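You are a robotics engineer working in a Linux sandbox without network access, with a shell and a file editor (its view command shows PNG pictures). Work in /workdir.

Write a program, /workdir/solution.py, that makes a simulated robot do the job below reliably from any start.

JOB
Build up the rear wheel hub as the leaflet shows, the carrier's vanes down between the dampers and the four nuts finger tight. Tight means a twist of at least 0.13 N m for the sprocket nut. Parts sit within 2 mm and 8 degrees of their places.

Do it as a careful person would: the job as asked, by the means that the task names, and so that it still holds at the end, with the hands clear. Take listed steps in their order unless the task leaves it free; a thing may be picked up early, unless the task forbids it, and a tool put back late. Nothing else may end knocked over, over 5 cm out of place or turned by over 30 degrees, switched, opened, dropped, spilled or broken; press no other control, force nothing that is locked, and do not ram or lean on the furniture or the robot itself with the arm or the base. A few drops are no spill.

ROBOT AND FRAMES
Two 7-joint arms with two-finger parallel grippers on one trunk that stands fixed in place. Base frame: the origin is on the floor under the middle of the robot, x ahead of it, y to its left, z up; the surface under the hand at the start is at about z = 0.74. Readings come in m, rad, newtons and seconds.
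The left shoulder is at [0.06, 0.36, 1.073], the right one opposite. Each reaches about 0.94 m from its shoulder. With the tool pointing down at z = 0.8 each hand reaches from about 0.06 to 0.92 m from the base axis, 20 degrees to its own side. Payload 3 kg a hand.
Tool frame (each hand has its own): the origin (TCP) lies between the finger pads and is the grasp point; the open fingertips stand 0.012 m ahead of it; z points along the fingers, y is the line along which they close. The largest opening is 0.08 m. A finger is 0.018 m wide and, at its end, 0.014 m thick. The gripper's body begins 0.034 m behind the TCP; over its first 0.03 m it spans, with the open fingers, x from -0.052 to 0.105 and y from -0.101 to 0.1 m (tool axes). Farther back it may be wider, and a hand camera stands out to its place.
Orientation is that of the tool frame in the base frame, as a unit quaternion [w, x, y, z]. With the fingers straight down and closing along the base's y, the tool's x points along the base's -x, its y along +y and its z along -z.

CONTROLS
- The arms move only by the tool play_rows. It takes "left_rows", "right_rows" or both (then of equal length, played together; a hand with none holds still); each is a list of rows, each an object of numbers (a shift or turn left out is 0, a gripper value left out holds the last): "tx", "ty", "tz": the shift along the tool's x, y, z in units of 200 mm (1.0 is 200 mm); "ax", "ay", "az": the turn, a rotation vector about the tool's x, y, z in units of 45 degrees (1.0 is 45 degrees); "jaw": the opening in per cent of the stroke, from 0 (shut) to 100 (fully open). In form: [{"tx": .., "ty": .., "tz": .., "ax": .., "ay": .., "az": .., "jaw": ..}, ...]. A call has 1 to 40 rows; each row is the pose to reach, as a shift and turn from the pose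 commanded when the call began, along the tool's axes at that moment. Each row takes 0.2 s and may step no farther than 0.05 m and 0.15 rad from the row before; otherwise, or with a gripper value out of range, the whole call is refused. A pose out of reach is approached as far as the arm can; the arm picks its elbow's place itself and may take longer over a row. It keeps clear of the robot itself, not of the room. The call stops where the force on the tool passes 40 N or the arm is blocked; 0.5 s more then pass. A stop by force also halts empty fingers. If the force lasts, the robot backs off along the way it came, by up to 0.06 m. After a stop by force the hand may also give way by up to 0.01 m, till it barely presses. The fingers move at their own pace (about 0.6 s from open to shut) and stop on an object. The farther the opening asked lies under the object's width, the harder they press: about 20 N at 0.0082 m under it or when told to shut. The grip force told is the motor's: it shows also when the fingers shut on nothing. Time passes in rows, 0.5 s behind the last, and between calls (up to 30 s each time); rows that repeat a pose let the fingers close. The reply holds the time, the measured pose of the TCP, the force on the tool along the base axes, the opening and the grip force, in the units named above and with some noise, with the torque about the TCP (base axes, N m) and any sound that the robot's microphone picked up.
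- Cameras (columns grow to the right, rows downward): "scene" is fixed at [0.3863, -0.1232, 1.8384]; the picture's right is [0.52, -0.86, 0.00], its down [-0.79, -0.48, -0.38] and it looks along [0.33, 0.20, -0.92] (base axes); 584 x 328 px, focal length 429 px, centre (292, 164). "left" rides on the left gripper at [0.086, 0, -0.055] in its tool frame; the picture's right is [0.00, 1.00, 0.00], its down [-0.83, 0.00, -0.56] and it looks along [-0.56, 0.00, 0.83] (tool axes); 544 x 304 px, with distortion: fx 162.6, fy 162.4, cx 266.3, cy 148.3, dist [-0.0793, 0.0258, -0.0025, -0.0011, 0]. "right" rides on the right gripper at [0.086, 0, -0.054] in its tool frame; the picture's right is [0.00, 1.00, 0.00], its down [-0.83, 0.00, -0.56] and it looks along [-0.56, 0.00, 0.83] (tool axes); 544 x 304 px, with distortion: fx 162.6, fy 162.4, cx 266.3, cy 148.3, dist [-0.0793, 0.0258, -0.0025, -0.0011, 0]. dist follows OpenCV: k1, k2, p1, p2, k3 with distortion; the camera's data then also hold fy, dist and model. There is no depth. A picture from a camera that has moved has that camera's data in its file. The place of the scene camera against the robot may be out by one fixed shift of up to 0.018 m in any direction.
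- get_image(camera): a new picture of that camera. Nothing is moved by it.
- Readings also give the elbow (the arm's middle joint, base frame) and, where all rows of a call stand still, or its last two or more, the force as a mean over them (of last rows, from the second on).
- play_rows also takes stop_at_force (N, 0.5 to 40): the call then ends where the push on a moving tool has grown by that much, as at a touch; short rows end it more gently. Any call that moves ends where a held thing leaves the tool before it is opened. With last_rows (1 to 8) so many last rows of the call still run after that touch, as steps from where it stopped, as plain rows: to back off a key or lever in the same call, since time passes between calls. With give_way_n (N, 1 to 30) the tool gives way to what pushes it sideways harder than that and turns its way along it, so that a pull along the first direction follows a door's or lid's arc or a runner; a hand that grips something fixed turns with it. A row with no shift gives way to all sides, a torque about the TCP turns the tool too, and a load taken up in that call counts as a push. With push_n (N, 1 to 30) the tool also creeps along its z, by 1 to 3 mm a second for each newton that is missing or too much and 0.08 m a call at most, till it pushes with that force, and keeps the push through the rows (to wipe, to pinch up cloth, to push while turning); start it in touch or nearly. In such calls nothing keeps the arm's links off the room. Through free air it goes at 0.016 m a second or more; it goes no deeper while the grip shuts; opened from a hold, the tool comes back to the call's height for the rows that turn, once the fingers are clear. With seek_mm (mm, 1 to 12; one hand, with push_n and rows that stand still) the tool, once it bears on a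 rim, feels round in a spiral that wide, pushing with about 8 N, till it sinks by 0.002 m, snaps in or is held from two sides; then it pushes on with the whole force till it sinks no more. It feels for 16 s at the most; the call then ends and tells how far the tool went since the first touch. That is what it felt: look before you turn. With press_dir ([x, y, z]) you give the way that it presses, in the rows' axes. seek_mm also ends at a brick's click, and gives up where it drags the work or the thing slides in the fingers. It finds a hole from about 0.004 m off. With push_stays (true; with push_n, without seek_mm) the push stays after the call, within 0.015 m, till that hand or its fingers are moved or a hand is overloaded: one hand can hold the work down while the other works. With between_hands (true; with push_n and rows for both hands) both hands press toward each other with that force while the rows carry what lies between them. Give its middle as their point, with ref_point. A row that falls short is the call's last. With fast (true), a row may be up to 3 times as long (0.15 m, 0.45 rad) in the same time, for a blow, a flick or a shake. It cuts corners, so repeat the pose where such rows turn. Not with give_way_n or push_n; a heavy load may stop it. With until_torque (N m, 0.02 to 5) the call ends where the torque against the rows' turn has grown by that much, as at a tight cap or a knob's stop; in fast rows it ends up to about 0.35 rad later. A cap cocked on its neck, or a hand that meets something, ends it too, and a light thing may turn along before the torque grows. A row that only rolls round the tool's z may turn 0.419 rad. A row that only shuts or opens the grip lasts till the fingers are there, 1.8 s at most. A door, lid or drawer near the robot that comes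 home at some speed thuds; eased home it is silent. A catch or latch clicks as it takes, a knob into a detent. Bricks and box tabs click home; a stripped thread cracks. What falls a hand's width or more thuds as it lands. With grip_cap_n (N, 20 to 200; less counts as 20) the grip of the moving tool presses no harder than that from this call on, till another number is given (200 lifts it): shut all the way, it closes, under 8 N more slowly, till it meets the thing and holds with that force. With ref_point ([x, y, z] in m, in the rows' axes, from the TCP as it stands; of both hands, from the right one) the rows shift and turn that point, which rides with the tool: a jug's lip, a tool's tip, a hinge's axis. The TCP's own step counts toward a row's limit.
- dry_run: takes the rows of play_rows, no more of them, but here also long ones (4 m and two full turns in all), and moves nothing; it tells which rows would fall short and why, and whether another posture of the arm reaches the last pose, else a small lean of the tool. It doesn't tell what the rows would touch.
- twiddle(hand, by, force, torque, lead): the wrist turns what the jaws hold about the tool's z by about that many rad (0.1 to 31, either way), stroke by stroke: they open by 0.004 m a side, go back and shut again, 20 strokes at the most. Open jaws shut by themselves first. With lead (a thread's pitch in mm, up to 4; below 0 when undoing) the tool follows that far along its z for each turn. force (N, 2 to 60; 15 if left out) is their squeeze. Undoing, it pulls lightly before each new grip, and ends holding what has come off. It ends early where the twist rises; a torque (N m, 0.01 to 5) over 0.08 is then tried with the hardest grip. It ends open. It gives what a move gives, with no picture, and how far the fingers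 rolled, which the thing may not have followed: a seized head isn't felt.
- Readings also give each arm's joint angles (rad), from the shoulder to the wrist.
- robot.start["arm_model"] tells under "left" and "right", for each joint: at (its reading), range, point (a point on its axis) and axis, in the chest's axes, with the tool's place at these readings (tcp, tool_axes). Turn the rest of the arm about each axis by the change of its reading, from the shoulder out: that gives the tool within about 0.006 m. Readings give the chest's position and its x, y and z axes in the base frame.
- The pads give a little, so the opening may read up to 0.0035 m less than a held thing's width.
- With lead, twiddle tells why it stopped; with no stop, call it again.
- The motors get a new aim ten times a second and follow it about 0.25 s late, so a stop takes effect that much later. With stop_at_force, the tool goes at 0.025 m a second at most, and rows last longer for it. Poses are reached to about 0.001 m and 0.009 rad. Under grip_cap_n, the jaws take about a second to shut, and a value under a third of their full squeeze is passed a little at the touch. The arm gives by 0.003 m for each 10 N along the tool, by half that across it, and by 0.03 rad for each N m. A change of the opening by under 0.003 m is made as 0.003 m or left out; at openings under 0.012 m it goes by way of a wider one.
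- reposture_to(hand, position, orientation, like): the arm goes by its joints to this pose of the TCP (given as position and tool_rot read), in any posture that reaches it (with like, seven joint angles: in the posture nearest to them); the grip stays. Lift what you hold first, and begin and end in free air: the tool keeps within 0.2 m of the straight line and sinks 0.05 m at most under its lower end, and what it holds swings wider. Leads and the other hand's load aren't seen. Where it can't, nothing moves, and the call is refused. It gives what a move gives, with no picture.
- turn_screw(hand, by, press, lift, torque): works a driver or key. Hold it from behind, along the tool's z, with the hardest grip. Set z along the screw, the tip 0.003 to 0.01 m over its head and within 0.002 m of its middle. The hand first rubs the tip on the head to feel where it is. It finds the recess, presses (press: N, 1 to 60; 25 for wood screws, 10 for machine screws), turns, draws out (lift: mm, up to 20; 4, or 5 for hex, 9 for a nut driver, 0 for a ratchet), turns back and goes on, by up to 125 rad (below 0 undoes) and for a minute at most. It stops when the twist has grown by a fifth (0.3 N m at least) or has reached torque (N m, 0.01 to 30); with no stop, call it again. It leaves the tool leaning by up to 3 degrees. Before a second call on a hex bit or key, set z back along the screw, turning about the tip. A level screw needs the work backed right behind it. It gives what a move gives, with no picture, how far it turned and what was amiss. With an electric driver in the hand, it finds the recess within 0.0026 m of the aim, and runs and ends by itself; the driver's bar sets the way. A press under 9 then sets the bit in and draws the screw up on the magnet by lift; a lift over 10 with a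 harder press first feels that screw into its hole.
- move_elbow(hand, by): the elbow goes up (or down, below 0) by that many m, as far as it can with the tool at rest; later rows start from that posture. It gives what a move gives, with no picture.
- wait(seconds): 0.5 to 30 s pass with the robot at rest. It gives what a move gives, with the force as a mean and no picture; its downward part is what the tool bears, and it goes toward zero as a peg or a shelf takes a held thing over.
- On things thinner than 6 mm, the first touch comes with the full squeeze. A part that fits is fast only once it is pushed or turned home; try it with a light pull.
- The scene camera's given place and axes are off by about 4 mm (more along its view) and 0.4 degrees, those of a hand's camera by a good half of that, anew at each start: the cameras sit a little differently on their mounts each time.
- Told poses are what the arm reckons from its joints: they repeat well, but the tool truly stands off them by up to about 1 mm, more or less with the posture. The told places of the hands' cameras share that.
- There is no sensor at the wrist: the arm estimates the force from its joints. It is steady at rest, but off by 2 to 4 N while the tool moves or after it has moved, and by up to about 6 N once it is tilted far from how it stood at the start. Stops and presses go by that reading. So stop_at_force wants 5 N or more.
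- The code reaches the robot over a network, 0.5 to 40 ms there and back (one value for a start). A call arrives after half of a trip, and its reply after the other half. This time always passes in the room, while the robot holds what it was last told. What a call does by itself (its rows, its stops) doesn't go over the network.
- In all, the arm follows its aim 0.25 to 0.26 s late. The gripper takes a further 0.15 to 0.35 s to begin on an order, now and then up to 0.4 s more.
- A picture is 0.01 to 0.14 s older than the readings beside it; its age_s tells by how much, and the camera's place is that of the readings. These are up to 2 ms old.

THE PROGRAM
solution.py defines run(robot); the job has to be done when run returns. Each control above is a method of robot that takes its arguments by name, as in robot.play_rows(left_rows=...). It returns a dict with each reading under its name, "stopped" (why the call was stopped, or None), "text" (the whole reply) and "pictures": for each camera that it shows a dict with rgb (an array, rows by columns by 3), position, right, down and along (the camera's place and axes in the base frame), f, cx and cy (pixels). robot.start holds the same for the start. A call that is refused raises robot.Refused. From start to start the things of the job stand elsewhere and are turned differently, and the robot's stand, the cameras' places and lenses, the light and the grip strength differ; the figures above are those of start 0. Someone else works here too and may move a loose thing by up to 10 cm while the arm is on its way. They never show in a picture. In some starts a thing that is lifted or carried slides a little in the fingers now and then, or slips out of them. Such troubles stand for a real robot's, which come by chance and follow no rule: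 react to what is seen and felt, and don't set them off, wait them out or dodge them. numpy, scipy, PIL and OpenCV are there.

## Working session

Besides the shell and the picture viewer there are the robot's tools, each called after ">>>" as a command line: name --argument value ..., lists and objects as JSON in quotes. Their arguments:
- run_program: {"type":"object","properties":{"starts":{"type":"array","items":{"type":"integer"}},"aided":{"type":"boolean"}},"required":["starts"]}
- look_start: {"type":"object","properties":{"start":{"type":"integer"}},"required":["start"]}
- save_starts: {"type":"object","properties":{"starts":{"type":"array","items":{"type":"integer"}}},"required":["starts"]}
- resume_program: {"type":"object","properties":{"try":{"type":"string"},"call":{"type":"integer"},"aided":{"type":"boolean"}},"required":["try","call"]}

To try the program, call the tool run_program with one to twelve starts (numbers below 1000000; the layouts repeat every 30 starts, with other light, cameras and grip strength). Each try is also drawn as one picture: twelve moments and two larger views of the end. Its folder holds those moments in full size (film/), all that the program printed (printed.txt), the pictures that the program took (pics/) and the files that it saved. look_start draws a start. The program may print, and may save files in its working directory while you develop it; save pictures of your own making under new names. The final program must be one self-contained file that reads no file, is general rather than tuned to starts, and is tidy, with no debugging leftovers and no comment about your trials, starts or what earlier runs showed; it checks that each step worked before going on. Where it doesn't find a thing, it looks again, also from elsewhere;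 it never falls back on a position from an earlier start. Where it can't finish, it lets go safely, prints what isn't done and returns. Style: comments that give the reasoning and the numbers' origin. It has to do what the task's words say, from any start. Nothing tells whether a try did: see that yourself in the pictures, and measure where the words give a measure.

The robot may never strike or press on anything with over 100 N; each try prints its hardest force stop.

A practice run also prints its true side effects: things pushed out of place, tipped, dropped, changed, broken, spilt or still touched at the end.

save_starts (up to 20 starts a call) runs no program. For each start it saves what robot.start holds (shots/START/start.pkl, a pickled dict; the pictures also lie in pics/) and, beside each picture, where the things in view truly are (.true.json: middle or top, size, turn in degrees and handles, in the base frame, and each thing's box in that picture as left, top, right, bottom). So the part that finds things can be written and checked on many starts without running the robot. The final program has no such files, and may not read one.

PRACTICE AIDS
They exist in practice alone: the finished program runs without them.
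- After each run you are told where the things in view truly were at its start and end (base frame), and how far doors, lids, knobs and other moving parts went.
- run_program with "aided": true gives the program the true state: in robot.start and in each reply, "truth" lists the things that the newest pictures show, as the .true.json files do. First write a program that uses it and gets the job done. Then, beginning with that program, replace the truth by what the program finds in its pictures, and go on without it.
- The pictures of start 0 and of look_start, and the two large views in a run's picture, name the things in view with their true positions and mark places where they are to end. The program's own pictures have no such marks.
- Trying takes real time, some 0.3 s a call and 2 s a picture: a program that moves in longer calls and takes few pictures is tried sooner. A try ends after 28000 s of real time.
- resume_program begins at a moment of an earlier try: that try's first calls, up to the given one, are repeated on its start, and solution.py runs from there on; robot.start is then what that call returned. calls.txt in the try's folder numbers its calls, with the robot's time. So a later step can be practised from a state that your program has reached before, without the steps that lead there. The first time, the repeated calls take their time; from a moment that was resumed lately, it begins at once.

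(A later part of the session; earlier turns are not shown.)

```bash
cd /workdir; grep -n '>>>\|== fit' runs/051_start81/trace.txt | head -60; awk '/== fit damper/{c++} c>=1 && c<=2' runs/051_start81/trace.txt | cut -c1-220 | head -150
```

```text
123:== fit bearing [0. 0. 7.] call 59 real 347 loose hub0 bea1 dam8 car1 spr1 was7 nut4 col1
158:== fit damper [41. 17.  9.] call 79 real 373 loose hub0 bea0 dam8 car1 spr1 was7 nut4 col1
193:== fit damper [ 41. -17.   9.] call 99 real 396 loose hub0 bea0 dam7 car1 spr1 was7 nut4 col1
227:== fit damper [17. 41.  9.] call 118 real 415 loose hub0 bea0 dam6 car1 spr1 was7 nut4 col1
261:== fit damper [ 17. -41.   9.] call 137 real 436 loose hub0 bea0 dam5 car1 spr1 was7 nut4 col1
296:== fit damper [-17.  41.   9.] call 157 real 459 loose hub0 bea0 dam4 car1 spr1 was7 nut4 col1
345:>>> Trying again to fit a damper: the damper does not go in
356:== fit damper [-17.  41.   9.] call 193 real 502 loose hub0 bea0 dam4 car1 spr1 was7 nut4 col1
405:>>> Trying again to fit a damper: the damper does not go in
416:== fit damper [-17.  41.   9.] call 229 real 542 loose hub0 bea0 dam4 car1 spr1 was7 nut4 col1
469:>>> Trying again to fit a damper: the damper does not go in
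480:== fit damper [-17.  41.   9.] call 269 real 581 loose hub0 bea0 dam4 car1 spr1 was7 nut4 col1
531:>>> Trying again to fit a damper: the damper does not go in
542:== fit damper [-17.  41.   9.] call 307 real 622 loose hub0 bea0 dam4 car1 spr1 was7 nut4 col1
592:>>> Trying again to fit a damper: the damper does not go in
603:== fit damper [-17.  41.   9.] call 344 real 661 loose hub0 bea0 dam4 car1 spr1 was7 nut4 col1
615:>>> Trying again to fit a damper: the damper is not where it was
621:== fit damper [-17.  41.   9.] call 353 real 672 loose hub0 bea0 dam4 car1 spr1 was7 nut4 col1
654:== fit damper [-17. -41.   9.] call 371 real 691 loose hub0 bea0 dam3 car1 spr1 was7 nut4 col1
692:== fit damper [-41.  17.   9.] call 394 real 718 loose hub0 bea0 dam2 car1 spr1 was7 nut4 col1
728:== fit damper [-41. -17.   9.] call 415 real 741 loose hub0 bea0 dam1 car1 spr1 was7 nut4 col1
767:== fit carrier [ 0.  0. 16.] call 439 real 772 loose hub0 bea0 dam0 car1 spr1 was7 nut4 col1
805:== fit sprocket [ 0.  0. 22.] call 462 real 806 loose hub0 bea0 dam0 car0 spr1 was7 nut4 col1
844:== fit washer [54.  0. 26.] call 484 real 844 loose hub0 bea0 dam0 car0 spr0 was7 nut4 col1
881:== fit washer [ 0. 54. 26.] call 504 real 878 loose hub0 bea0 dam0 car0 spr0 was6 nut4 col1
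919:== fit washer [-54.   0.  26.] call 525 real 907 loose hub0 bea0 dam0 car0 spr0 was5 nut4 col1
955:== fit washer [ -0. -54.  26.] call 544 real 936 loose hub0 bea0 dam0 car0 spr0 was4 nut4 col1
994:== fit nut [54.  0. 37.] call 566 real 968 loose hub0 bea0 dam0 car0 spr0 was3 nut4 col1
1097:== fit nut [ 0. 54. 37.] call 655 real 1168 loose hub0 bea0 dam0 car0 spr0 was3 nut3 col1
1202:== fit nut [-54.   0.  37.] call 746 real 1321 loose hub0 bea0 dam0 car0 spr0 was3 nut2 col1
1306:== fit nut [ -0. -54.  37.] call 836 real 1479 loose hub0 bea0 dam0 car0 spr0 was3 nut1 col1
1412:== fit collar [ 0.  0. 51.] call 928 real 1633 loose hub0 bea0 dam0 car0 spr0 was3 nut0 col1
1452:>>> The hub is built up and the nuts are tight.
1453:>>> real 1660 s, sim 1473 s, 953 calls, 138 looks
== fit damper [41. 17.  9.] call 79 real 373 loose hub0 bea0 dam8 car1 spr1 was7 nut4 col1
  r c80 t207.4 n18 [ 600.  -480.   949.6] y-0.2 err [ 0.   0.  -0.4] F [-2.   3.3  1. ] op 80.0/0   
  l c81 t212.9 n25 [666.6 122.5 816.2] y-158.4 err [ 0.4 -0.3 -0.6] F [-0.1  0.1  1.1] op 79.5/0   
 look 22 take call 82
   fit#289 damper examine [22] [694.87 143.06 768.68] yaw -1.94 lean [0.01 0.03] q 1.00
   fit#290 damper examine [22] [694.53 142.99 767.92] yaw -1.69 lean [-0.09  0.05] q 1.00
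   fit#291 damper examine [22] [694.79 143.05 768.5 ] yaw -1.89 lean [-0.02  0.04] q 1.00
  l c83 t214.6 n4 [701.7 140.3 799.4] y-159.1 err [ 0.1  0.4 -0.1] F [ 0.4  0.7 -1.1] op 47.5/0   
 look 23 take call 84
   fit#292 damper examine [22, 23] [694.88 143.03 768.7 ] yaw -2.14 lean [0.05 0.02] q 1.00
   fit#293 damper examine [22, 23] [694.74 142.99 768.48] yaw -2.05 lean [-0.01  0.04] q 1.00
   fit#294 damper examine [22, 23] [694.82 143.01 768.59] yaw -2.10 lean [0.03 0.03] q 1.00
  l c85 t217.2 n10 [702. 140. 775.] y-159.6 err [0.4 0.1 0.4] F [-1.  -0.3  1.2] op 47.5/0 {'stop_at_force': 7}  
   lower -> 0.41
  l c86 t218.3 n1 [702. 140. 775.] y-159.6 err [0.3 0.1 0.3] F [-1.3 -0.6  1.2] op 33.3/42   
 look 24 take call 87
   fit#295 damper see_load [24] [ 0.27  0.46 -0.06] yaw 157.50 lean [-0.09 -0.18] q 0.92
  l c88 t219.3 n2 [701.7 139.7 794.2] y-159.6 err [-0.  -0.2 -0.5] F [-0.6 -0.7 -0.6] op 33.3/42   
  l c89 t222.8 n14 [688.3  13.7 854.6] y-130.5 err [-0.   0.1 -0.5] F [-0.8  0.6  0.6] op 33.3/42   
 look 25 sight call 90
   fit#296 damper see_load [25] [0.  0.  0.2] yaw 157.50 lean [0.05 0.15] q 0.48
   fit#297 hub see_hub [25] [641.16  -7.9  807.47] yaw 4.65 lean [ 0.68 -0.05] q 0.78
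  l c91 t224.2 n2 [688.4  13.9 850.7] y-130.5 err [ 0.1 -0.2  0.6] F [-1.4  0.3 -1.1] op 33.3/42   
  l c92 t226.1 n7 [688.6  13.8 838.8] y-130.5 err [ 0.3 -0.3 -0.3] F [-1.5 -0.4  2. ] op 33.3/42 {'stop_at_force': 7}  
   lower -> -0.28
  l c93 t227.3 n4 [688.2  13.5 835.6] y-130.5 err [-0.1 -0.6  4. ] F [-1.  -0.5 -0.4] op 33.3/42 {'stop_at_force': 7} stopped in row 3 (left hand): the force on the tool changed by as much as was asked; the commanded pos
  l c94 t228.4 n3 [687.7  14.8 831.5] y-130.5 err [-0.6  0.7 -0.1] F [-0.8  0.1  1. ] op 33.3/42 {'stop_at_force': 7}  
   lower -> -0.08
  l c95 t229.5 n1 [687.8  14.8 831.5] y-129.9 err [ 0.   0.1 -0. ] F [-1.   0.2  1.4] op 44.3/0   
  l c96 t230.4 n2 [680.8  11.9 840.4] y-129.8 err [ 0.5 -0.3  0.1] F [ 1.   0.6 -1.3] op 44.3/0   
  l c97 t232.1 n4 [680.8  11.9 840.2] y-129.8 err [ 0.5 -0.3 -0.1] F [ 0.8  0.6 -1.3] op 0.0/32   
  l c98 t234.4 n13 [680.7  11.8 828.1] y-130.5 err [ 0.4 -0.4 11.8] F [0.5 1.6 1. ] op 0.0/32 {'stop_at_force': 7} stopped in row 9 (left hand): the force on the tool changed by as much as was asked; the commanded pose n
  l c99 t235.7 n7 [680.4  11.6 828. ] y-130.5 err [ 0.1 -0.6 11.7] F [0.1 2.3 1.8] op 0.0/32 {'stop_at_force': 7} stopped in row 4 (left hand): the force on the tool changed by as much as was asked; the commanded pose no
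   lower -> 11.70
   feel -> -0.30
== fit damper [ 41. -17.   9.] call 99 real 396 loose hub0 bea0 dam7 car1 spr1 was7 nut4 col1
  l c100 t237.3 n3 [680.7  13.1 902.7] y-130.5 err [0.3 1.5 0.3] F [0.5 0.3 0.2] op 0.0/33   
  l c101 t242.9 n25 [671.2 153.1 816.6] y21.3 err [-0.3  0.4 -0.8] F [ 1.3 -1.1  0. ] op 80.0/0   
 look 26 take call 102
   fit#298 damper examine [26] [627.12 143.58 768.54] yaw -2.30 lean [-0.03  0.06] q 0.99
   fit#299 damper examine [26] [627.35 143.74 767.05] yaw -2.53 lean [0.07 0.14] q 0.99
   fit#300 damper examine [26] [627.14 143.59 768.43] yaw -2.33 lean [-0.02  0.07] q 0.99
  l c103 t244.4 n4 [634.2 140.5 800. ] y20.3 err [0.3 0.1 0.6] F [ 1.   0.3 -0.4] op 48.0/0   
 look 27 take call 104
   fit#301 damper examine [26, 27] [627.05 143.41 769.31] yaw -2.21 lean [-0.1   0.05] q 0.95
   fit#302 damper examine [26, 27] [627.16 143.48 768.88] yaw -2.25 lean [-0.08  0.1 ] q 0.95
   fit#303 damper examine [26, 27] [627.17 143.49 768.83] yaw -2.27 lean [-0.08  0.11] q 0.95
  l c105 t247.1 n10 [633.3 140.1 775.5] y20.3 err [-0.6 -0.2  0.7] F [ 1.5 -0.1 -0.3] op 48.0/0 {'stop_at_force': 7}  
   lower -> 0.67
  l c106 t248.7 n1 [633.2 140.5 774.8] y20.3 err [-0.5  0.3 -0.3] F [ 0.  -0.3  0.6] op 33.0/40   
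 look 28 take call 107
   fit#304 damper see_load [28] [-0.03 -0.25 -0.09] yaw -22.50 lean [-0.03 -0.1 ] q 0.90
  l c108 t249.7 n2 [634.  140.5 795. ] y20.3 err [ 0.3  0.3 -0.1] F [ 0.2 -0.2 -0.8] op 33.0/40   
  l c109 t252.6 n11 [687.9 -25.9 854.5] y4.6 err [-0.2  0.2 -0.4] F [-0.2  0.1 -2.6] op 33.0/40   
 look 29 sight call 110
   fit#305 damper see_load [29] [ 0.    0.   -0.45] yaw -22.50 lean [-0.02  0.02] q 0.56
   fit#306 hub see_hub [29] [641.64  -7.48 807.51] yaw 4.73 lean [-0.    0.17] q 0.67
  l c111 t253.9 n2 [687.9 -25.9 850.1] y4.6 err [-0.  -0.3 -0.2] F [-0.4  0.3 -1.4] op 33.0/40   
  l c112 t255.8 n7 [688.1 -26.1 839.5] y4.6 err [ 0.2 -0.5  0.2] F [0.8 0.4 0.6] op 33.0/41 {'stop_at_force': 7}  
   lower -> 0.20
  l c113 t257.1 n4 [688.4 -25.5 832.1] y4.6 err [0.5 0.1 0.3] F [ 2.2 -1.7  1.4] op 33.0/41 {'stop_at_force': 7}  
   lower -> 0.30
  l c114 t258.2 n1 [688.  -25.2 831.6] y4.6 err [-0.   0.4 -0.3] F [0.2 0.5 0.9] op 43.8/0   
  l c115 t259.1 n2 [683.7 -20.2 839.8] y4.9 err [ 0.2  0.7 -0.5] F [ 1.5  0.9 -1. ] op 43.8/0   
  l c116 t261.1 n4 [683.5 -20.6 840.1] y4.9 err [-0.   0.3 -0.2] F [ 0.1  1.5 -0.8] op 0.0/30   
  l c117 t263.3 n13 [683.9 -21.  827.8] y4.9 err [ 0.4 -0.1 11.5] F [-1.1 -0.1  0.2] op 0.0/31 {'stop_at_force': 7} stopped in row 9 (left hand): the force on the tool changed by as much as was asked; the commanded pose 
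  l c118 t264.6 n7 [683.9 -21.1 827.8] y4.9 err [ 0.4 -0.2 11.5] F [-1.2 -0.2  0.8] op 0.0/31 {'stop_at_force': 7} stopped in row 4 (left hand): the force on the tool changed by as much as was asked; the commanded pose n
   lower -> 11.50
   feel -> -0.50
```

```bash
cd /workdir; cat exp/dev.py; cat exp/capped.py
```

```text
# ======== development helpers
import pickle, os, sys, time, traceback
LOG, FITS, TR = [], [], open('trace.txt', 'w')
COUNT = [0]
def tr(*a): print(*a, file=TR, flush=True)
_print = print
def print(*a, **k):
    _print(*a, **k)
    if 'file' not in k: _print('>>>', *a, file=TR, flush=True)
_look, _play, _refine, _run = Arm.look, Arm.play, refine, run
def fmt(T): return '%s yaw %.2f lean %s' % (np.round(T[:3, 3], 2), yaw_of(T), np.round(np.degrees(T[:2, 2]), 2))
def look(self, tag=''):
    v = _look(self)
    tag = tag or sys._getframe(1).f_code.co_name
    LOG.append(dict(tag=tag, side=self.side, pose=v.pose.copy(), tool=v.tool.copy(), blinds=v.blinds, lens=v.lens, dist=v.distortion, image=v.image.round().clip(0, 255).astype(np.uint8), opening=self.opening, truth=LAST.get('truth')))
    v.index = len(LOG) - 1
    tr(' look', v.index, tag, 'call', COUNT[0])
    return v
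def play(self, poses, jaw=None, **o):
    s = _play(self, poses, jaw, **o)
    r = self.reply
    extra = [l for l in r['text'].split('\n') if not l.startswith(('left', 'right', 'chest', 'clock', 'stopped in', 'truth'))]
    tr('  %s c%d t%.1f n%d' % (self.side[0], COUNT[0], r['clock'], len(poses)), np.round(self.tool[:3, 3], 1), 'y%.1f' % tool_yaw(self.tool), 'err', np.round(self.tool[:3, 3] - poses[-1][:3, 3], 1), 'F', self.force, 'op %.1f/%.0f' % (self.opening, r[self.side + '_grasp_force']), o or '', (s or '')[:110], extra or '')
    return s
def refine(shape, pose, views, slack, others=(), *a, **k):
    T, q = _refine(shape, pose, views, slack, others, *a, **k)
    f = sys._getframe(1); names = []
    while f and len(names) < 4: names.append(f.f_code.co_name); f = f.f_back
    idx = [getattr(v, 'index', -1) for v in views]
    FITS.append(dict(shape=shape.name, pose=T, q=q, views=idx, poses=[v.pose.copy() for v in views], who=names))
    if ('find' not in names or q >= shape.mark.sure) and 'match_tumbled' not in names: tr('   fit#%d' % (len(FITS) - 1), shape.name, [n for n in names if n not in ('match', 'identify')][0], idx, fmt(T), 'q %.2f' % q)
    return T, q
Arm.look, Arm.play = look, play
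SHAPES = {s.name: s for s in (HUB, *HANDLING)}
def keep(name, obj): pickle.dump(obj, open(name + '.pkl', 'wb'))
def fetch(run, name): return pickle.load(open('/workdir/runs/%s/%s.pkl' % (run, name), 'rb'))
STATES = {}
def snapshot(job):
    STATES[COUNT[0]] = dict(hub=job.hub, fitted=[(s.name, p) for s, p in job.fitted], loose=[(p.shape.name, p.pose, p.share, p.misses, p.blocked) for p in job.loose], hints={s.name: h for s, h in job.hints.items()},
        vacant2=[(s.name, p) for s, p in job.vacant], decoys=[(s.name, p) for s, p in job.decoys], trays=job.trays, arm=job.arm.side, arms=[(inverse(a.told_mount) @ a.mount, a.table, a.parked) for a in job.arms])
def restore(job, run, call):
    s = fetch(run, 'states')[call]; COUNT[0] += call
    job.hub = s['hub']; job.fitted = [(SHAPES[n], p) for n, p in s['fitted']]; job.loose = [Part(SHAPES[n], *r) for n, *r in s['loose']]; job.hints = {SHAPES[n]: h for n, h in s['hints'].items()}
    job.trays = s.get('trays', [(740, job.hub[1, 3] + 280), (740, job.hub[1, 3] - 280)])
    job.arm = job.arms[s['arm'] == 'right']; job.vacant = [(SHAPES[n], p) for n, p in s['vacant2']] if 'vacant2' in s else [(DAMPER, p @ shift(z=24)) for p in s['vacant']]; job.decoys = [(SHAPES[n], p) for n, p in s.get('decoys', [])]; job.loose = [p for p in job.loose if p.share]
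    for a, (m, t, p) in zip(job.arms, s['arms']): a.mount, a.table, a.parked = a.told_mount @ m, t, p
def wrap(name, before=None):
    f = getattr(Job, name)
    def g(self, *a, **k):
        if before: before(self, *a)
        r = f(self, *a, **k)
        if name in ('lower', 'feel'): tr('   %s -> %.2f' % (name, r if name == 'lower' else r - a[0][2]))
        return r
    setattr(Job, name, g)
def on_fit(job, shape, seat):
    snapshot(job); tr('== fit', shape.name, np.round(seat[:3, 3]), 'call', COUNT[0], 'real %.0f' % (time.time() - T0), 'loose', ' '.join('%s%d' % (n[:3], sum(p.shape.name == n and p.share > 0 for p in job.loose)) for n in SHAPES))
wrap('fit', on_fit); wrap('lower'); wrap('feel')
_tumbled = match_tumbled
def match_tumbled(shape, middle, views, others, *g):
    T, q = _tumbled(shape, middle, views, others, *g)
    FITS.append(dict(shape=shape.name, pose=T, q=q, views=[v.index for v in views], poses=[v.pose.copy() for v in views], who=['tumbled']))
    tr('   fit#%d' % (len(FITS) - 1), shape.name, 'tumbled', views[0].index, np.round(middle), '->', np.round(shape.middle(T), 1), 'lean %.0f q %.2f' % (lean_of(T), q))
    return T, q
_plan = Job.plan
def plan(self, part, grasps, goal):
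    p = _plan(self, part, grasps, goal)
    if self.stray and p.cost < math.inf:
        t = part.pose @ p.grasp; tr('   rough plan cost %.1f' % p.cost, p.arm.side, np.round(t[:3, 3]), 'yaw %.0f lean %.0f width %.1f wide %.0f' % (tool_yaw(t), lean_of(t @ DOWN), p.width, p.wide))
    return p
Job.plan = plan
LAST = {}
T0 = time.time()
class Counting:
    def __init__(self, robot): self._r = robot; self.start = robot.start; self.Refused = robot.Refused
    def __getattr__(self, name):
        f = getattr(self._r, name)
        def g(**k):
            COUNT[0] += 1; r = f(**k); LAST.clear(); LAST.update(r); return r
        return g
def run(robot):
    robot = Counting(robot)
    for side in ('left', 'right'):
        if side not in robot.start.get('pictures', {}):
            robot.start.setdefault('pictures', {})[side] = robot.get_image(camera=side)['pictures'][side]
    try:
        globals().get('body_', _run)(robot)
    except Exception:
        print(traceback.format_exc()[-900:])
    finally:
        keep('log', LOG); keep('fits', FITS); keep('states', STATES)
        print('real %.0f s, sim %.0f s, %d calls, %d looks' % (time.time() - T0, LAST.get('clock', 0), COUNT[0], len(LOG)))


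_locate = Job.locate
def locate(self, *a):
    if LAST.get('clock', 0) > 2800: raise Stuck('time limit of the experiment')
    return _locate(self, *a)
Job.locate = locate
```

```bash
cd /workdir; sed -n 296,660p runs/051_start81/trace.txt | cut -c1-200 | grep -v '^ look' | head -230
```

```text
== fit damper [-17.  41.   9.] call 157 real 459 loose hub0 bea0 dam4 car1 spr1 was7 nut4 col1
  l c158 t324.5 n3 [660.8 -46.4 903.1] y139.5 err [-0.5  0.8  0.7] F [-0.1  1.7 -0.1] op 0.0/29   
  l c159 t328.1 n15 [663.  264.3 817.7] y-163.8 err [-1.   0.1  0.1] F [-0.1  1.4  0.1] op 79.7/0   
   fit#325 damper examine [38] [694.63 279.16 768.71] yaw -6.02 lean [0.01 0.06] q 0.97
   fit#326 damper examine [38] [694.25 279.09 767.85] yaw -5.73 lean [-0.08  0.08] q 0.99
   fit#327 damper examine [38] [693.12 279.01 764.81] yaw -4.37 lean [-0.11  0.06] q 0.50
  l c161 t329.5 n4 [699.8 275.6 795.8] y-161.9 err [ 0.  0. -0.] F [-0.8 -0.2  0.2] op 47.7/0   
   fit#328 damper examine [38, 39] [694.66 279.05 768.69] yaw -6.02 lean [0.06 0.04] q 0.99
   fit#329 damper examine [38, 39] [694.52 279.01 768.47] yaw -5.91 lean [0.   0.07] q 0.99
   fit#330 damper examine [38, 39] [692.73 278.67 765.26] yaw -4.71 lean [-0.22  0.13] q 0.53
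  l c163 t332.2 n10 [700.4 275.2 771.6] y-162.3 err [ 1.  -0.   0.3] F [ 0.2 -1.1 -1.4] op 47.7/0 {'stop_at_force': 7}  
   lower -> 0.34
  l c164 t333.8 n1 [700.4 274.9 771.5] y-162.3 err [ 0.7 -0.3  0.1] F [ 0.3  1.5 -1.4] op 33.8/42   
   fit#331 damper see_load [40] [0.65 0.49 0.66] yaw 157.50 lean [-0.17 -0.38] q 0.59
  l c166 t334.7 n2 [700.4 274.9 791.3] y-162.3 err [ 0.7 -0.3 -0.1] F [-0.9 -0.1 -0.2] op 33.8/42   
  l c167 t341.9 n32 [619.4  39.7 854.8] y-40.1 err [ 0.3 -0.1  0.4] F [-0.4  0.6  0.1] op 33.8/42   
   fit#332 damper see_load [41] [-0.    0.01  1.07] yaw 157.50 lean [-0.25 -0.07] q 0.51
   fit#333 hub see_hub [41] [641.51  -8.01 807.46] yaw 4.30 lean [0.06 0.61] q 0.69
  l c169 t343.1 n2 [619.4  39.7 848.7] y-40.6 err [ 0.3 -0.1  0.4] F [-1.8  0.1  0.4] op 33.8/41   
  l c170 t345.0 n7 [619.5  39.7 837.2] y-40.6 err [ 0.4 -0.1 -0.1] F [-0.4 -0.3  0.1] op 33.8/42 {'stop_at_force': 7}  
   lower -> -0.12
  l c171 t346.3 n4 [619.7  39.5 834.5] y-40.6 err [ 0.6 -0.3  4.7] F [ 0.2 -0.5  0. ] op 33.8/41 {'stop_at_force': 7} stopped in row 4 (left hand): the force on the tool changed by as much as was aske
  l c172 t347.4 n3 [619.7  39.5 834.4] y-40.6 err [ 0.6 -0.3  4.6] F [ 0.3 -0.1  0.1] op 33.8/42 {'stop_at_force': 7} stopped in row 3 (left hand): the force on the tool changed by as much as was aske
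   lower -> 4.58
  l c173 t348.7 n4 [619.3  39.4 853. ] y-40.6 err [-0.4  0.1 -0.3] F [-0.9 -0.2 -0.9] op 33.8/42   
   fit#334 damper see_load [42] [-0.01  0.01 -0.24] yaw 157.50 lean [-0.21 -0.06] q 0.47
   fit#335 hub see_hub [42] [641.51  -8.09 807.46] yaw 4.19 lean [-0.02  0.38] q 0.68
  l c175 t350.0 n2 [618.7  40.3 849. ] y-41.1 err [0.  0.1 0.4] F [-0.1 -0.3  0.6] op 33.8/42   
  l c176 t351.9 n7 [619.4  40.2 837.2] y-40.9 err [ 0.7 -0.  -0.4] F [-1.1 -0.1 -0.3] op 33.8/42 {'stop_at_force': 7}  
   lower -> -0.36
  l c177 t353.2 n4 [619.5  40.1 834.4] y-40.7 err [ 0.8 -0.1  4.3] F [-1.2 -0.4 -0.3] op 33.8/42 {'stop_at_force': 7} stopped in row 4 (left hand): the force on the tool changed by as much as was aske
  l c178 t354.3 n3 [619.5  40.  834.4] y-40.7 err [ 0.8 -0.2  4.3] F [-0.7 -0.2  0.3] op 33.8/41 {'stop_at_force': 7} stopped in row 3 (left hand): the force on the tool changed by as much as was aske
   lower -> 4.34
  l c179 t355.6 n4 [619.8  39.  853.1] y-40.9 err [ 0.  -0.3 -0.5] F [-0.6  0.  -0.1] op 33.8/41   
   fit#336 damper see_load [43] [-0.    0.01  0.16] yaw 157.50 lean [0.18 0.19] q 0.45
   fit#337 hub see_hub [43] [641.56  -8.06 807.22] yaw 4.17 lean [0.01 0.65] q 0.69
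  l c181 t356.9 n2 [619.8  39.2 849. ] y-40.7 err [-0.  -0.1  0.6] F [-0.2  0.5 -0.1] op 33.8/42   
  l c182 t358.8 n7 [619.6  39.2 837.4] y-40.7 err [-0.2 -0.1 -0. ] F [-0.1  1.7  1. ] op 33.8/42 {'stop_at_force': 7}  
   lower -> -0.00
  l c183 t359.9 n4 [620.2  39.2 834.4] y-40.9 err [ 0.4 -0.1  4.5] F [0.8 1.5 1.8] op 33.8/42 {'stop_at_force': 7} stopped in row 3 (left hand): the force on the tool changed by as much as was asked; 
  l c184 t361.0 n3 [620.3  39.7 834.3] y-40.7 err [0.5 0.4 4.4] F [0.4 0.  7. ] op 33.8/42 {'stop_at_force': 7}  
   lower -> 4.40
  l c185 t362.3 n4 [619.2  39.4 850.4] y-40.7 err [-0.6  0.1 -3. ] F [-0.2  0.2 -0.9] op 33.8/42   
>>> Trying again to fit a damper: the damper does not go in
  l c186 t366.3 n16 [690.4 286.4 780. ] y-34.4 err [ 0.5 -0.1 -1.9] F [ 1.7 -0.4  0.2] op 33.8/42   
  l c187 t367.8 n6 [690.8 286.3 771.4] y-35.0 err [ 0.9 -0.2  5.5] F [ 0.8  0.2 -0.4] op 33.8/42 {'stop_at_force': 7} stopped in row 5 (left hand): the force on the tool changed by as much as was aske
  l c188 t368.9 n3 [690.6 286.3 771.4] y-35.0 err [ 0.7 -0.2  5.5] F [-0.3 -0.7  0.8] op 33.8/42 {'stop_at_force': 7} stopped in row 3 (left hand): the force on the tool changed by as much as was aske
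   lower -> 5.53
  l c189 t370.0 n1 [690.6 286.3 771.3] y-35.1 err [-0.   0.   0.3] F [-0.3 -0.9  0.5] op 45.8/0   
  l c190 t370.9 n1 [690.6 286.3 771.3] y-35.1 err [-0.   0.   0.3] F [-0.3 -1.   0.6] op 55.7/0   
  l c191 t372.6 n6 [690.4 286.7 902.7] y-35.0 err [-0.2  0.4  0.3] F [0.5 0.8 0.6] op 55.7/0   
  l c192 t375.8 n13 [641.3  -8.4 903.5] y-32.6 err [-0.3 -0.3  1.1] F [-0.6 -0.6  1.1] op 79.7/0   
   fit#338 hub see_hub [44] [641.39  -7.73 807.47] yaw 4.38 lean [0.12 0.07] q 0.72
== fit damper [-17.  41.   9.] call 193 real 502 loose hub0 bea0 dam4 car1 spr1 was7 nut4 col1
  l c194 t379.7 n14 [723.8 263.  816.5] y-34.6 err [-1.1  0.1 -1.3] F [ 0.7 -0.7  0.8] op 79.7/0   
   fit#339 damper examine [45] [690.61 279.65 768.12] yaw 121.55 lean [-0.02  0.  ] q 0.95
   fit#340 damper examine [45] [690.93 279.38 767.27] yaw 122.06 lean [ 0.01 -0.09] q 0.95
   fit#341 damper examine [45] [690.53 279.7  768.31] yaw 121.41 lean [-0.03  0.02] q 0.95
  l c196 t381.3 n4 [689.8 287.  799.5] y-36.1 err [ 0.4 -0.1  0.2] F [-1.6 -1.  -0.4] op 47.7/0   
   fit#342 damper examine [45, 46] [690.48 279.78 768.74] yaw 121.01 lean [-0.02  0.08] q 0.94
   fit#343 damper examine [45, 46] [690.62 279.67 768.46] yaw 121.20 lean [-0.02  0.02] q 0.94
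   fit#344 damper examine [45, 46] [691.92 278.55 765.12] yaw 122.94 lean [ 0.02 -0.23] q 0.58
  l c198 t384.2 n11 [690.4 286.1 771.3] y-34.6 err [-0.2  0.2  0.2] F [-0.6 -0.3  2.5] op 47.7/0 {'stop_at_force': 7}  
   lower -> 0.18
  l c199 t385.3 n1 [690.4 286.1 771.3] y-34.6 err [-0.1  0.1  0.1] F [-0.5 -0.2  2.5] op 33.8/42   
   fit#345 damper see_load [47] [1.1  0.53 0.46] yaw 157.50 lean [-0.29  0.08] q 0.29
  l c201 t386.3 n2 [690.4 286.2 791.1] y-34.6 err [-0.1  0.2 -0.1] F [-0.2 -0.7 -1.2] op 33.8/42   
  l c202 t390.2 n16 [619.9  39.5 855.2] y-40.5 err [-0.9  0.3  0.2] F [-1.7  1.   0.2] op 33.8/42   
   fit#346 damper see_load [48] [-0.    0.01  3.15] yaw 157.50 lean [ 0.07 -0.01] q 0.34
   fit#347 hub see_hub [48] [641.46  -8.   807.28] yaw 4.27 lean [0.06 0.58] q 0.69
  l c204 t391.5 n2 [619.9  39.4 850.1] y-41.0 err [-0.5  0.   0.1] F [-0.8  0.5  0.4] op 33.8/42   
  l c205 t392.2 n1 [619.8  39.5 850.1] y-41.0 err [-0.9  0.1  0.2] F [-0.8  0.5  0.4] op 33.8/42   
  l c206 t392.9 n1 [621.2  39.5 850.1] y-40.5 err [-0.   0.3  0.3] F [ 0.5 -0.7  0.7] op 33.8/42   
  l c207 t393.6 n1 [620.8  39.5 849.7] y-40.4 err [0.4 0.4 0. ] F [ 0.4 -1.3  0.7] op 33.8/42   
  l c208 t395.5 n7 [620.6  39.4 839.1] y-41.0 err [0.2 0.  0.1] F [1.2 0.1 1.3] op 33.8/42 {'stop_at_force': 7}  
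   lower -> 0.12
  l c209 t396.8 n4 [620.9  39.2 833.4] y-41.0 err [ 0.5 -0.2  1.9] F [0.1 2.1 4.2] op 33.8/42 {'stop_at_force': 7}  
   lower -> 1.92
  l c210 t398.3 n5 [620.7  39.  854.2] y-41.0 err [-0.2  0.1 -0.8] F [-0.1 -0.8 -1.1] op 33.8/41   
   fit#348 damper see_load [49] [-0.    0.01  3.15] yaw 157.50 lean [ 0.08 -0.01] q 0.34
   fit#349 hub see_hub [49] [641.56  -8.1  807.37] yaw 4.18 lean [0.07 0.59] q 0.66
  l c212 t399.6 n2 [620.2  39.7 849.7] y-41.0 err [ 0.2 -0.1 -0.3] F [ 0.3 -1.7 -0.7] op 33.8/42   
  l c213 t401.6 n7 [620.   40.  838.5] y-41.0 err [-0.   0.2 -0.5] F [-1.2  0.   1. ] op 33.8/42 {'stop_at_force': 7}  
   lower -> -0.48
  l c214 t402.9 n4 [619.9  40.  833.7] y-40.6 err [-0.1  0.2  2.2] F [-0.9 -1.4  1.8] op 33.8/42 {'stop_at_force': 7} stopped in row 4 (left hand): the force on the tool changed by as much as was aske
  l c215 t403.8 n2 [619.9  40.  833.6] y-40.6 err [-0.1  0.2  2.1] F [-1.2 -1.3  4.5] op 33.8/42 {'stop_at_force': 7}  
   lower -> 2.12
  l c216 t405.3 n5 [621.4  39.4 854. ] y-40.6 err [ 0.3  0.5 -1. ] F [-0.3 -0.4 -0.5] op 33.8/42   
   fit#350 damper see_load [50] [-0.    0.01  3.12] yaw 157.50 lean [-0.25  0.06] q 0.30
   fit#351 hub see_hub [50] [641.56  -7.82 807.34] yaw 4.03 lean [0.05 0.39] q 0.69
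  l c218 t406.7 n2 [621.3  39.2 849.6] y-41.1 err [ 0.1  0.  -0.4] F [-0.9 -2.3 -0.7] op 33.8/42   
  l c219 t408.6 n7 [621.3  39.1 838.7] y-41.1 err [ 0.1 -0.1 -0.3] F [-0.2  0.8  0.8] op 33.8/42 {'stop_at_force': 7}  
   lower -> -0.28
  l c220 t409.9 n4 [621.3  39.1 833.6] y-41.1 err [ 0.1 -0.1  2.1] F [-2.4  0.8  4.8] op 33.8/42 {'stop_at_force': 7}  
   lower -> 2.12
  l c221 t411.4 n5 [621.2  39.1 854.4] y-41.1 err [-0.  -0.1 -0.6] F [-1.   1.3 -0.4] op 33.8/42   
>>> Trying again to fit a damper: the damper does not go in
  l c222 t415.4 n16 [690.8 286.1 782.4] y-34.6 err [-0.4 -0.1 -1. ] F [-2.   0.3  0.3] op 33.8/42   
  l c223 t417.2 n7 [691.3 285.9 771.3] y-34.6 err [ 0.1 -0.3  3.9] F [1.4 0.2 1.9] op 33.8/42 {'stop_at_force': 7} stopped in row 7 (left hand): the force on the tool changed by as much as was asked; 
  l c224 t418.3 n2 [691.4 285.8 771.3] y-34.6 err [ 0.2 -0.4  3.9] F [1.1 0.  2. ] op 33.8/42 {'stop_at_force': 7} stopped in row 2 (left hand): the force on the tool changed by as much as was asked; 
   lower -> 3.86
  l c225 t419.2 n1 [691.3 285.8 771.2] y-34.6 err [-0.1 -0.   0.9] F [ 1.3 -0.2  1.6] op 45.8/0   
  l c226 t420.3 n1 [691.3 285.8 771.2] y-34.6 err [-0.1 -0.   0.9] F [ 1.3 -0.3  1.5] op 55.7/0   
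  l c227 t422.0 n6 [691.2 285.8 902.9] y-34.6 err [-0.2 -0.   0.5] F [-0.7  0.3 -0.1] op 55.7/0   
  l c228 t425.1 n13 [641.4  -7.5 903.4] y-32.5 err [-0.2  0.3  1. ] F [-0.2 -0.4 -0.4] op 79.7/0   
   fit#352 hub see_hub [51] [641.37  -7.84 807.5 ] yaw 4.35 lean [ 0.09 -0.07] q 0.71
== fit damper [-17.  41.   9.] call 229 real 542 loose hub0 bea0 dam4 car1 spr1 was7 nut4 col1
  l c230 t428.8 n14 [723.5 263.2 815.9] y-34.6 err [-1.1  0.2 -0.2] F [-0.2 -0.4  1. ] op 79.7/0   
   fit#353 damper examine [52] [691.4  279.36 768.37] yaw 122.05 lean [-0.01 -0.01] q 0.91
   fit#354 damper examine [52] [691.76 279.08 767.49] yaw 122.64 lean [ 0.01 -0.09] q 0.91
   fit#355 damper examine [52] [691.39 279.37 768.38] yaw 122.04 lean [-0.02 -0.  ] q 0.91
  l c232 t430.3 n4 [690.3 286.6 799.2] y-35.0 err [ 0.1 -0.2 -0.2] F [-1.5 -1.1  0.1] op 47.7/0   
   fit#356 damper examine [52, 53] [691.42 279.44 768.42] yaw 121.78 lean [-0.02  0.05] q 0.94
   fit#357 damper examine [52, 53] [691.58 279.33 768.17] yaw 121.95 lean [-0.02 -0.02] q 0.95
   fit#358 damper examine [52, 53] [693.03 278.12 765.19] yaw 123.41 lean [-0.03 -0.2 ] q 0.57
  l c234 t433.1 n11 [691.  285.8 771.1] y-34.0 err [-0.7  0.3 -0.1] F [ 0.5 -0.8  0.4] op 47.7/0 {'stop_at_force': 7}  
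   lower -> -0.09
  l c235 t434.4 n1 [691.  285.8 771.1] y-34.0 err [-0.4  0.2 -0.1] F [ 0.6 -1.   0.4] op 33.8/42   
   fit#359 damper see_load [54] [0.97 0.66 0.95] yaw 157.50 lean [-0.06  0.05] q 0.69
  l c237 t435.4 n2 [691.5 285.8 791.2] y-34.0 err [0.1 0.2 0. ] F [-1.4  0.7  0.6] op 33.8/42   
  l c238 t439.2 n16 [619.1  39.3 853.3] y-40.4 err [-0.2 -0.2 -0.5] F [-0.3 -1.1 -0.6] op 33.8/42   
   fit#360 damper see_load [55] [-0.01  0.01  0.23] yaw 157.50 lean [ 0.1  -0.14] q 0.44
   fit#361 hub see_hub [55] [641.68  -8.08 807.45] yaw 4.22 lean [0.09 0.5 ] q 0.70
  l c240 t440.4 n2 [619.   39.3 848.4] y-40.9 err [-0.1 -0.4 -0.1] F [0.4 0.1 0.6] op 33.8/42   
  l c241 t441.1 n1 [619.4  40.6 848.2] y-40.9 err [ 0.2  0.6 -0.4] F [ 0.1 -0.3  0.3] op 33.8/42   
  l c242 t441.9 n1 [619.6  39.1 848.6] y-40.9 err [ 0.6 -0.  -0.4] F [-1.   0.7  0. ] op 33.8/42   
  l c243 t442.6 n1 [618.8  40.2 848.2] y-40.9 err [ 0.3  0.4 -0.7] F [-1.1  1.  -0.6] op 33.8/42   
  l c244 t444.5 n7 [619.   39.8 837. ] y-40.9 err [-0.1  0.1 -0.5] F [-0.8  0.6 -0.4] op 33.8/42 {'stop_at_force': 7}  
   lower -> -0.54
  l c245 t445.8 n4 [619.2  39.7 834.3] y-40.9 err [ 0.1 -0.   4.3] F [ 0.1 -0.5  0.4] op 33.8/42 {'stop_at_force': 7} stopped in row 4 (left hand): the force on the tool changed by as much as was aske
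  l c246 t446.9 n3 [619.3  39.7 834.2] y-40.9 err [ 0.2 -0.   4.2] F [ 0.5 -0.9  0. ] op 33.8/42 {'stop_at_force': 7} stopped in row 3 (left hand): the force on the tool changed by as much as was aske
   lower -> 4.16
  l c247 t448.2 n4 [619.5  38.9 853.5] y-40.9 err [-0.2 -0.4 -0. ] F [-0.3  0.7 -1.1] op 33.8/43   
   fit#362 damper see_load [56] [-0.    0.    0.33] yaw 157.50 lean [ 0.12 -0.14] q 0.45
   fit#363 hub see_hub [56] [641.47  -7.99 807.42] yaw 4.13 lean [0.12 0.52] q 0.71
  l c249 t449.5 n2 [618.7  40.5 848. ] y-40.9 err [ 0.2  0.2 -0.2] F [1.3 1.5 0. ] op 33.8/42   
  l c250 t451.4 n7 [618.6  40.8 837.4] y-40.9 err [0.1 0.5 0.2] F [-0.6 -0.3  0.8] op 33.8/42 {'stop_at_force': 7}  
   lower -> 0.19
  l c251 t452.5 n4 [618.6  40.7 834. ] y-40.9 err [0.1 0.4 4.3] F [-1.8 -0.2  0.7] op 33.8/42 {'stop_at_force': 7} stopped in row 3 (left hand): the force on the tool changed by as much as was asked; 
  l c252 t453.7 n3 [618.6  40.6 833.9] y-41.0 err [0.1 0.3 4.2] F [-2.5  0.   2.8] op 33.8/42 {'stop_at_force': 7} stopped in row 3 (left hand): the force on the tool changed by as much as was asked; 
   lower -> 4.19
  l c253 t455.2 n5 [619.7  39.2 855. ] y-41.0 err [ 0.2 -0.2  1.8] F [0.  0.4 0.2] op 33.8/42   
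   fit#364 damper see_load [57] [-0.    0.    0.03] yaw 157.50 lean [ 0.25 -0.07] q 0.47
   fit#365 hub see_hub [57] [641.69  -7.89 807.46] yaw 4.13 lean [0.1  0.44] q 0.70
  l c255 t456.4 n2 [619.4  39.1 848.3] y-41.0 err [-0.4 -0.4  0.1] F [-0.3  0.1  1.2] op 33.8/42   
  l c256 t457.2 n1 [620.4  39.9 848.2] y-40.9 err [0.5 0.2 0.1] F [-0.9 -0.7  0.8] op 33.8/42   
  l c257 t457.9 n1 [619.7  39.2 848. ] y-40.5 err [ 0.4 -0.1 -0.1] F [-0.4 -0.7  0.6] op 33.8/42   
  l c258 t459.8 n7 [620.1  39.8 837. ] y-41.0 err [ 0.3  0.3 -0.2] F [-1.6  0.6  1.8] op 33.8/42 {'stop_at_force': 7}  
   lower -> -0.18
  l c259 t461.1 n4 [620.5  39.9 834.2] y-41.0 err [0.7 0.4 4.5] F [-1.3  0.2  1.7] op 33.8/42 {'stop_at_force': 7} stopped in row 4 (left hand): the force on the tool changed by as much as was asked; 
  l c260 t462.4 n3 [620.5  39.8 834.1] y-41.0 err [0.7 0.3 4.4] F [-1.5  0.5  1.9] op 33.8/42 {'stop_at_force': 7} stopped in row 3 (left hand): the force on the tool changed by as much as was asked; 
   lower -> 4.42
  l c261 t463.9 n5 [619.8  40.  853.5] y-41.0 err [0.  0.5 0.3] F [-0.9  0.4 -1.3] op 33.8/42   
>>> Trying again to fit a damper: the damper does not go in
  l c262 t467.8 n16 [690.2 285.7 782.8] y-41.3 err [-0.7 -0.5  1.2] F [-0.9 -0.2  1.2] op 33.8/42   
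  l c263 t469.4 n7 [690.7 286.4 771.2] y-41.6 err [-0.2  0.2  5.6] F [-2.  -0.4  1.1] op 33.8/42 {'stop_at_force': 7} stopped in row 6 (left hand): the force on the tool changed by as much as was aske
  l c264 t470.5 n3 [690.6 286.4 771.2] y-41.6 err [-0.3  0.2  5.6] F [-3.5 -0.2  1.5] op 33.8/42 {'stop_at_force': 7} stopped in row 3 (left hand): the force on the tool changed by as much as was aske
   lower -> 5.63
  l c265 t471.6 n1 [690.6 286.4 771.1] y-41.6 err [ 0.  -0.   0.6] F [-3.  -0.8  1. ] op 45.8/0   
  l c266 t472.5 n1 [690.6 286.4 771.1] y-41.6 err [ 0.  -0.   0.6] F [-3.1 -0.6  0.9] op 55.7/0   
  l c267 t474.2 n6 [690.6 286.8 903.2] y-41.6 err [0.  0.4 0.8] F [ 0.1 -0.8 -0.5] op 55.7/0   
  l c268 t477.3 n13 [641.5  -8.4 901.8] y-32.3 err [-0.2 -0.5 -0.6] F [-0.4  0.2 -0.2] op 79.7/0   
   fit#366 hub see_hub [58] [641.47  -7.92 807.47] yaw 4.39 lean [ 0.13 -0.03] q 0.72
== fit damper [-17.  41.   9.] call 269 real 581 loose hub0 bea0 dam4 car1 spr1 was7 nut4 col1
  l c270 t481.2 n14 [722.7 259.3 818.8] y-41.6 err [0.5 0.1 1. ] F [-1.2 -0.3  0.2] op 79.7/0   
   fit#367 damper examine [59] [689.84 279.87 768.33] yaw 114.81 lean [0.   0.03] q 0.94
   fit#368 damper examine [59] [690.14 279.55 767.41] yaw 115.36 lean [ 0.02 -0.06] q 0.92
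   fit#369 damper examine [59] [689.82 279.88 768.37] yaw 114.78 lean [0.   0.04] q 0.94
  l c272 t482.8 n4 [689.7 288.  799.4] y-42.7 err [0.1 0.6 0. ] F [-0.9  0.3 -1.3] op 47.7/0   
   fit#370 damper examine [59, 60] [689.79 280.11 768.86] yaw 114.03 lean [-0.01  0.08] q 0.90
   fit#371 damper examine [59, 60] [689.92 279.99 768.59] yaw 114.17 lean [-0.02  0.02] q 0.91
   fit#372 damper examine [59, 60] [691.03 278.77 765.11] yaw 115.71 lean [-0.02 -0.23] q 0.56
  l c274 t485.7 n11 [690.4 286.4 770.7] y-42.2 err [-0.3  0.2 -0.4] F [ 0.1 -0.9  0.6] op 47.7/0 {'stop_at_force': 7}  
   lower -> -0.41
  l c275 t487.3 n1 [690.8 286.1 770.9] y-41.7 err [ 0.2 -0.2 -0.1] F [ 0.6 -1.6  0.5] op 33.8/42   
   fit#373 damper see_load [61] [0.96 0.57 0.87] yaw 157.50 lean [-0.22 -0.06] q 0.71
  l c277 t488.3 n2 [690.9 286.1 790.8] y-41.7 err [ 0.3 -0.2 -0.2] F [-0.4  1.2  0.7] op 33.8/42   
  l c278 t492.5 n17 [620.5  38.2 852.8] y-40.3 err [ 0.4 -0.6 -0.9] F [-0.7 -0.1  0.4] op 33.8/42   
   fit#374 damper see_load [62] [-0.    0.    0.66] yaw 157.50 lean [ 0.18 -0.3 ] q 0.43
   fit#375 hub see_hub [62] [641.54  -8.03 807.3 ] yaw 4.23 lean [0.05 0.58] q 0.70
  l c280 t493.7 n2 [619.9  39.1 848. ] y-40.9 err [ 0.1 -0.1 -0.1] F [-2.2  2.6 -0.1] op 33.8/42   
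  l c281 t495.6 n7 [619.8  39.2 837. ] y-40.9 err [ 0.  -0.  -0.1] F [-0.8 -1.   1.1] op 33.8/42 {'stop_at_force': 7}  
   lower -> -0.07
  l c282 t496.8 n4 [619.8  39.4 834. ] y-40.9 err [0.  0.2 4.4] F [-1.4 -0.4  0.2] op 33.8/42 {'stop_at_force': 7} stopped in row 3 (left hand): the force on the tool changed by as much as was asked; 
  l c283 t497.9 n3 [619.9  39.3 834. ] y-41.0 err [0.1 0.1 4.4] F [-1.6 -0.4 -0.1] op 33.8/42 {'stop_at_force': 7} stopped in row 3 (left hand): the force on the tool changed by as much as was asked; 
   lower -> 4.43
  l c284 t499.2 n4 [620.2  38.2 852.7] y-40.9 err [-0.1 -0.6 -0.4] F [-1.4 -0.5 -1.3] op 33.8/42   
   fit#376 damper see_load [63] [-0.01  0.01 -0.13] yaw 157.50 lean [ 0.27 -0.04] q 0.45
   fit#377 hub see_hub [63] [641.52  -8.21 807.45] yaw 4.20 lean [0.07 0.62] q 0.66
  l c286 t500.6 n2 [619.5  39.2 848.2] y-40.9 err [ 0.3 -0.3  0. ] F [-0.8 -1.5  0.1] op 33.8/41   
  l c287 t501.3 n1 [619.3  40.4 848.4] y-40.9 err [0.2 0.7 0.2] F [-0.1 -1.4 -0.8] op 33.8/42   
  l c288 t502.0 n1 [619.9  39.2 848. ] y-40.5 err [0.8 0.4 0. ] F [-0.5 -1.9  0. ] op 33.8/42   
  l c289 t502.7 n1 [618.3  39.6 848. ] y-41.0 err [-0.1  0.5 -0.2] F [0.8 0.4 0.2] op 33.8/42   
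  l c290 t504.6 n7 [619.8  40.4 836.7] y-40.6 err [ 0.6  0.9 -0.5] F [-0.1  0.   0. ] op 33.8/42 {'stop_at_force': 7}  
   lower -> -0.49
  l c291 t505.9 n4 [619.2  39.8 834. ] y-40.6 err [-0.   0.3  4.3] F [0.4 0.  0.1] op 33.8/42 {'stop_at_force': 7} stopped in row 4 (left hand): the force on the tool changed by as much as was asked; 
  l c292 t507.1 n3 [619.3  39.8 834. ] y-40.6 err [0.1 0.3 4.3] F [ 0.6  0.  -0.1] op 33.8/43 {'stop_at_force': 7} stopped in row 3 (left hand): the force on the tool changed by as much as was asked; 
   lower -> 4.31
  l c293 t508.4 n4 [620.3  39.  853.3] y-40.6 err [-0.   0.4  0.1] F [ 0.2 -1.8 -0.3] op 33.8/42   
   fit#378 damper see_load [64] [-0.  -0.   0.2] yaw 157.50 lean [-0.27 -0.04] q 0.43
   fit#379 hub see_hub [64] [641.54  -7.99 807.42] yaw 4.20 lean [0.07 0.5 ] q 0.70
  l c295 t509.7 n2 [620.5  38.9 848. ] y-41.1 err [0.2 0.1 0. ] F [-0.5 -1.2  0.7] op 33.8/42   
  l c296 t511.6 n7 [620.5  38.8 836.9] y-41.1 err [ 0.2 -0.  -0.1] F [-0.8 -0.1  1.2] op 33.8/41 {'stop_at_force': 7}  
   lower -> -0.08
  l c297 t512.9 n4 [620.5  38.6 833.8] y-40.6 err [ 0.2 -0.2  4.3] F [-1.3  0.2  0.3] op 33.8/42 {'stop_at_force': 7} stopped in row 4 (left hand): the force on the tool changed by as much as was aske
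  l c298 t514.0 n3 [620.6  38.6 833.8] y-40.7 err [ 0.3 -0.2  4.3] F [-0.7 -0.4  0.7] op 33.8/42 {'stop_at_force': 7} stopped in row 3 (left hand): the force on the tool changed by as much as was aske
   lower -> 4.32
  l c299 t515.3 n4 [620.4  38.5 853. ] y-40.7 err [ 0.1 -0.3  0. ] F [-1.2  1.2 -0.1] op 33.8/42   
>>> Trying again to fit a damper: the damper does not go in
  l c300 t519.5 n17 [692.2 285.2 780.7] y-41.4 err [ 0.5 -0.4 -0.7] F [-1.6 -0.1  0. ] op 33.8/42   
  l c301 t521.1 n7 [691.9 285.7 771.1] y-41.8 err [0.2 0.1 5.7] F [-1.1  0.5  0.6] op 33.8/42 {'stop_at_force': 7} stopped in row 6 (left hand): the force on the tool changed by as much as was asked; 
  l c302 t522.2 n3 [691.8 285.6 771.1] y-41.8 err [ 0.1 -0.   5.7] F [-1.6  0.6  0.6] op 33.8/43 {'stop_at_force': 7} stopped in row 3 (left hand): the force on the tool changed by as much as was aske
   lower -> 5.72
  l c303 t523.3 n1 [691.8 285.6 771.1] y-41.8 err [-0.   0.   0.3] F [-1.5  0.6  0.1] op 45.8/0   
  l c304 t524.2 n1 [691.8 285.6 771. ] y-41.8 err [-0.   0.   0.2] F [-1.4  0.7  0.1] op 55.7/0   
  l c305 t525.9 n6 [691.8 285.8 902.2] y-41.8 err [-0.   0.2 -0.2] F [ 0.  -0.1 -0.1] op 55.7/0   
  l c306 t529.0 n13 [641.5  -8.8 902.7] y-32.6 err [-0.  -0.8  0.3] F [-0.2  0.6  0.8] op 79.7/0   
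   fit#380 hub see_hub [65] [641.48  -7.79 807.37] yaw 4.39 lean [0.16 0.01] q 0.71
== fit damper [-17.  41.   9.] call 307 real 622 loose hub0 bea0 dam4 car1 spr1 was7 nut4 col1
  l c308 t532.7 n14 [721.9 259.6 817.8] y-41.7 err [-0.6  0.7 -0.1] F [-0.5 -0.2  0.3] op 79.7/0   
   fit#381 damper examine [66] [690.81 279.42 768.12] yaw 114.82 lean [-0.02  0.02] q 0.96
   fit#382 damper examine [66] [691.1  279.12 767.26] yaw 115.31 lean [-0.   -0.07] q 0.96
   fit#383 damper examine [66] [690.74 279.49 768.31] yaw 114.70 lean [-0.02  0.04] q 0.96
  l c310 t534.2 n4 [689.6 286.8 798.9] y-42.6 err [-0.9 -0.2 -0.4] F [ 0.1  0.5 -1. ] op 47.7/0   
   fit#384 damper examine [66, 67] [690.71 279.44 768.47] yaw 114.66 lean [-0.02  0.07] q 0.95
   fit#385 damper examine [66, 67] [690.84 279.3  768.19] yaw 114.81 lean [-0.02  0.01] q 0.96
   fit#386 damper examine [66, 67] [691.98 278.02 765.13] yaw 116.29 lean [-0.01 -0.2 ] q 0.59
  l c312 t537.1 n11 [691.1 285.5 771. ] y-41.1 err [-0.4  0.  -0.1] F [-1.3 -1.7  0.2] op 47.7/0 {'stop_at_force': 7}  
   lower -> -0.13
  l c313 t538.7 n1 [691.2 285.5 771.1] y-41.1 err [-0.2  0.   0. ] F [-1.1 -1.7  0.1] op 33.8/42   
```

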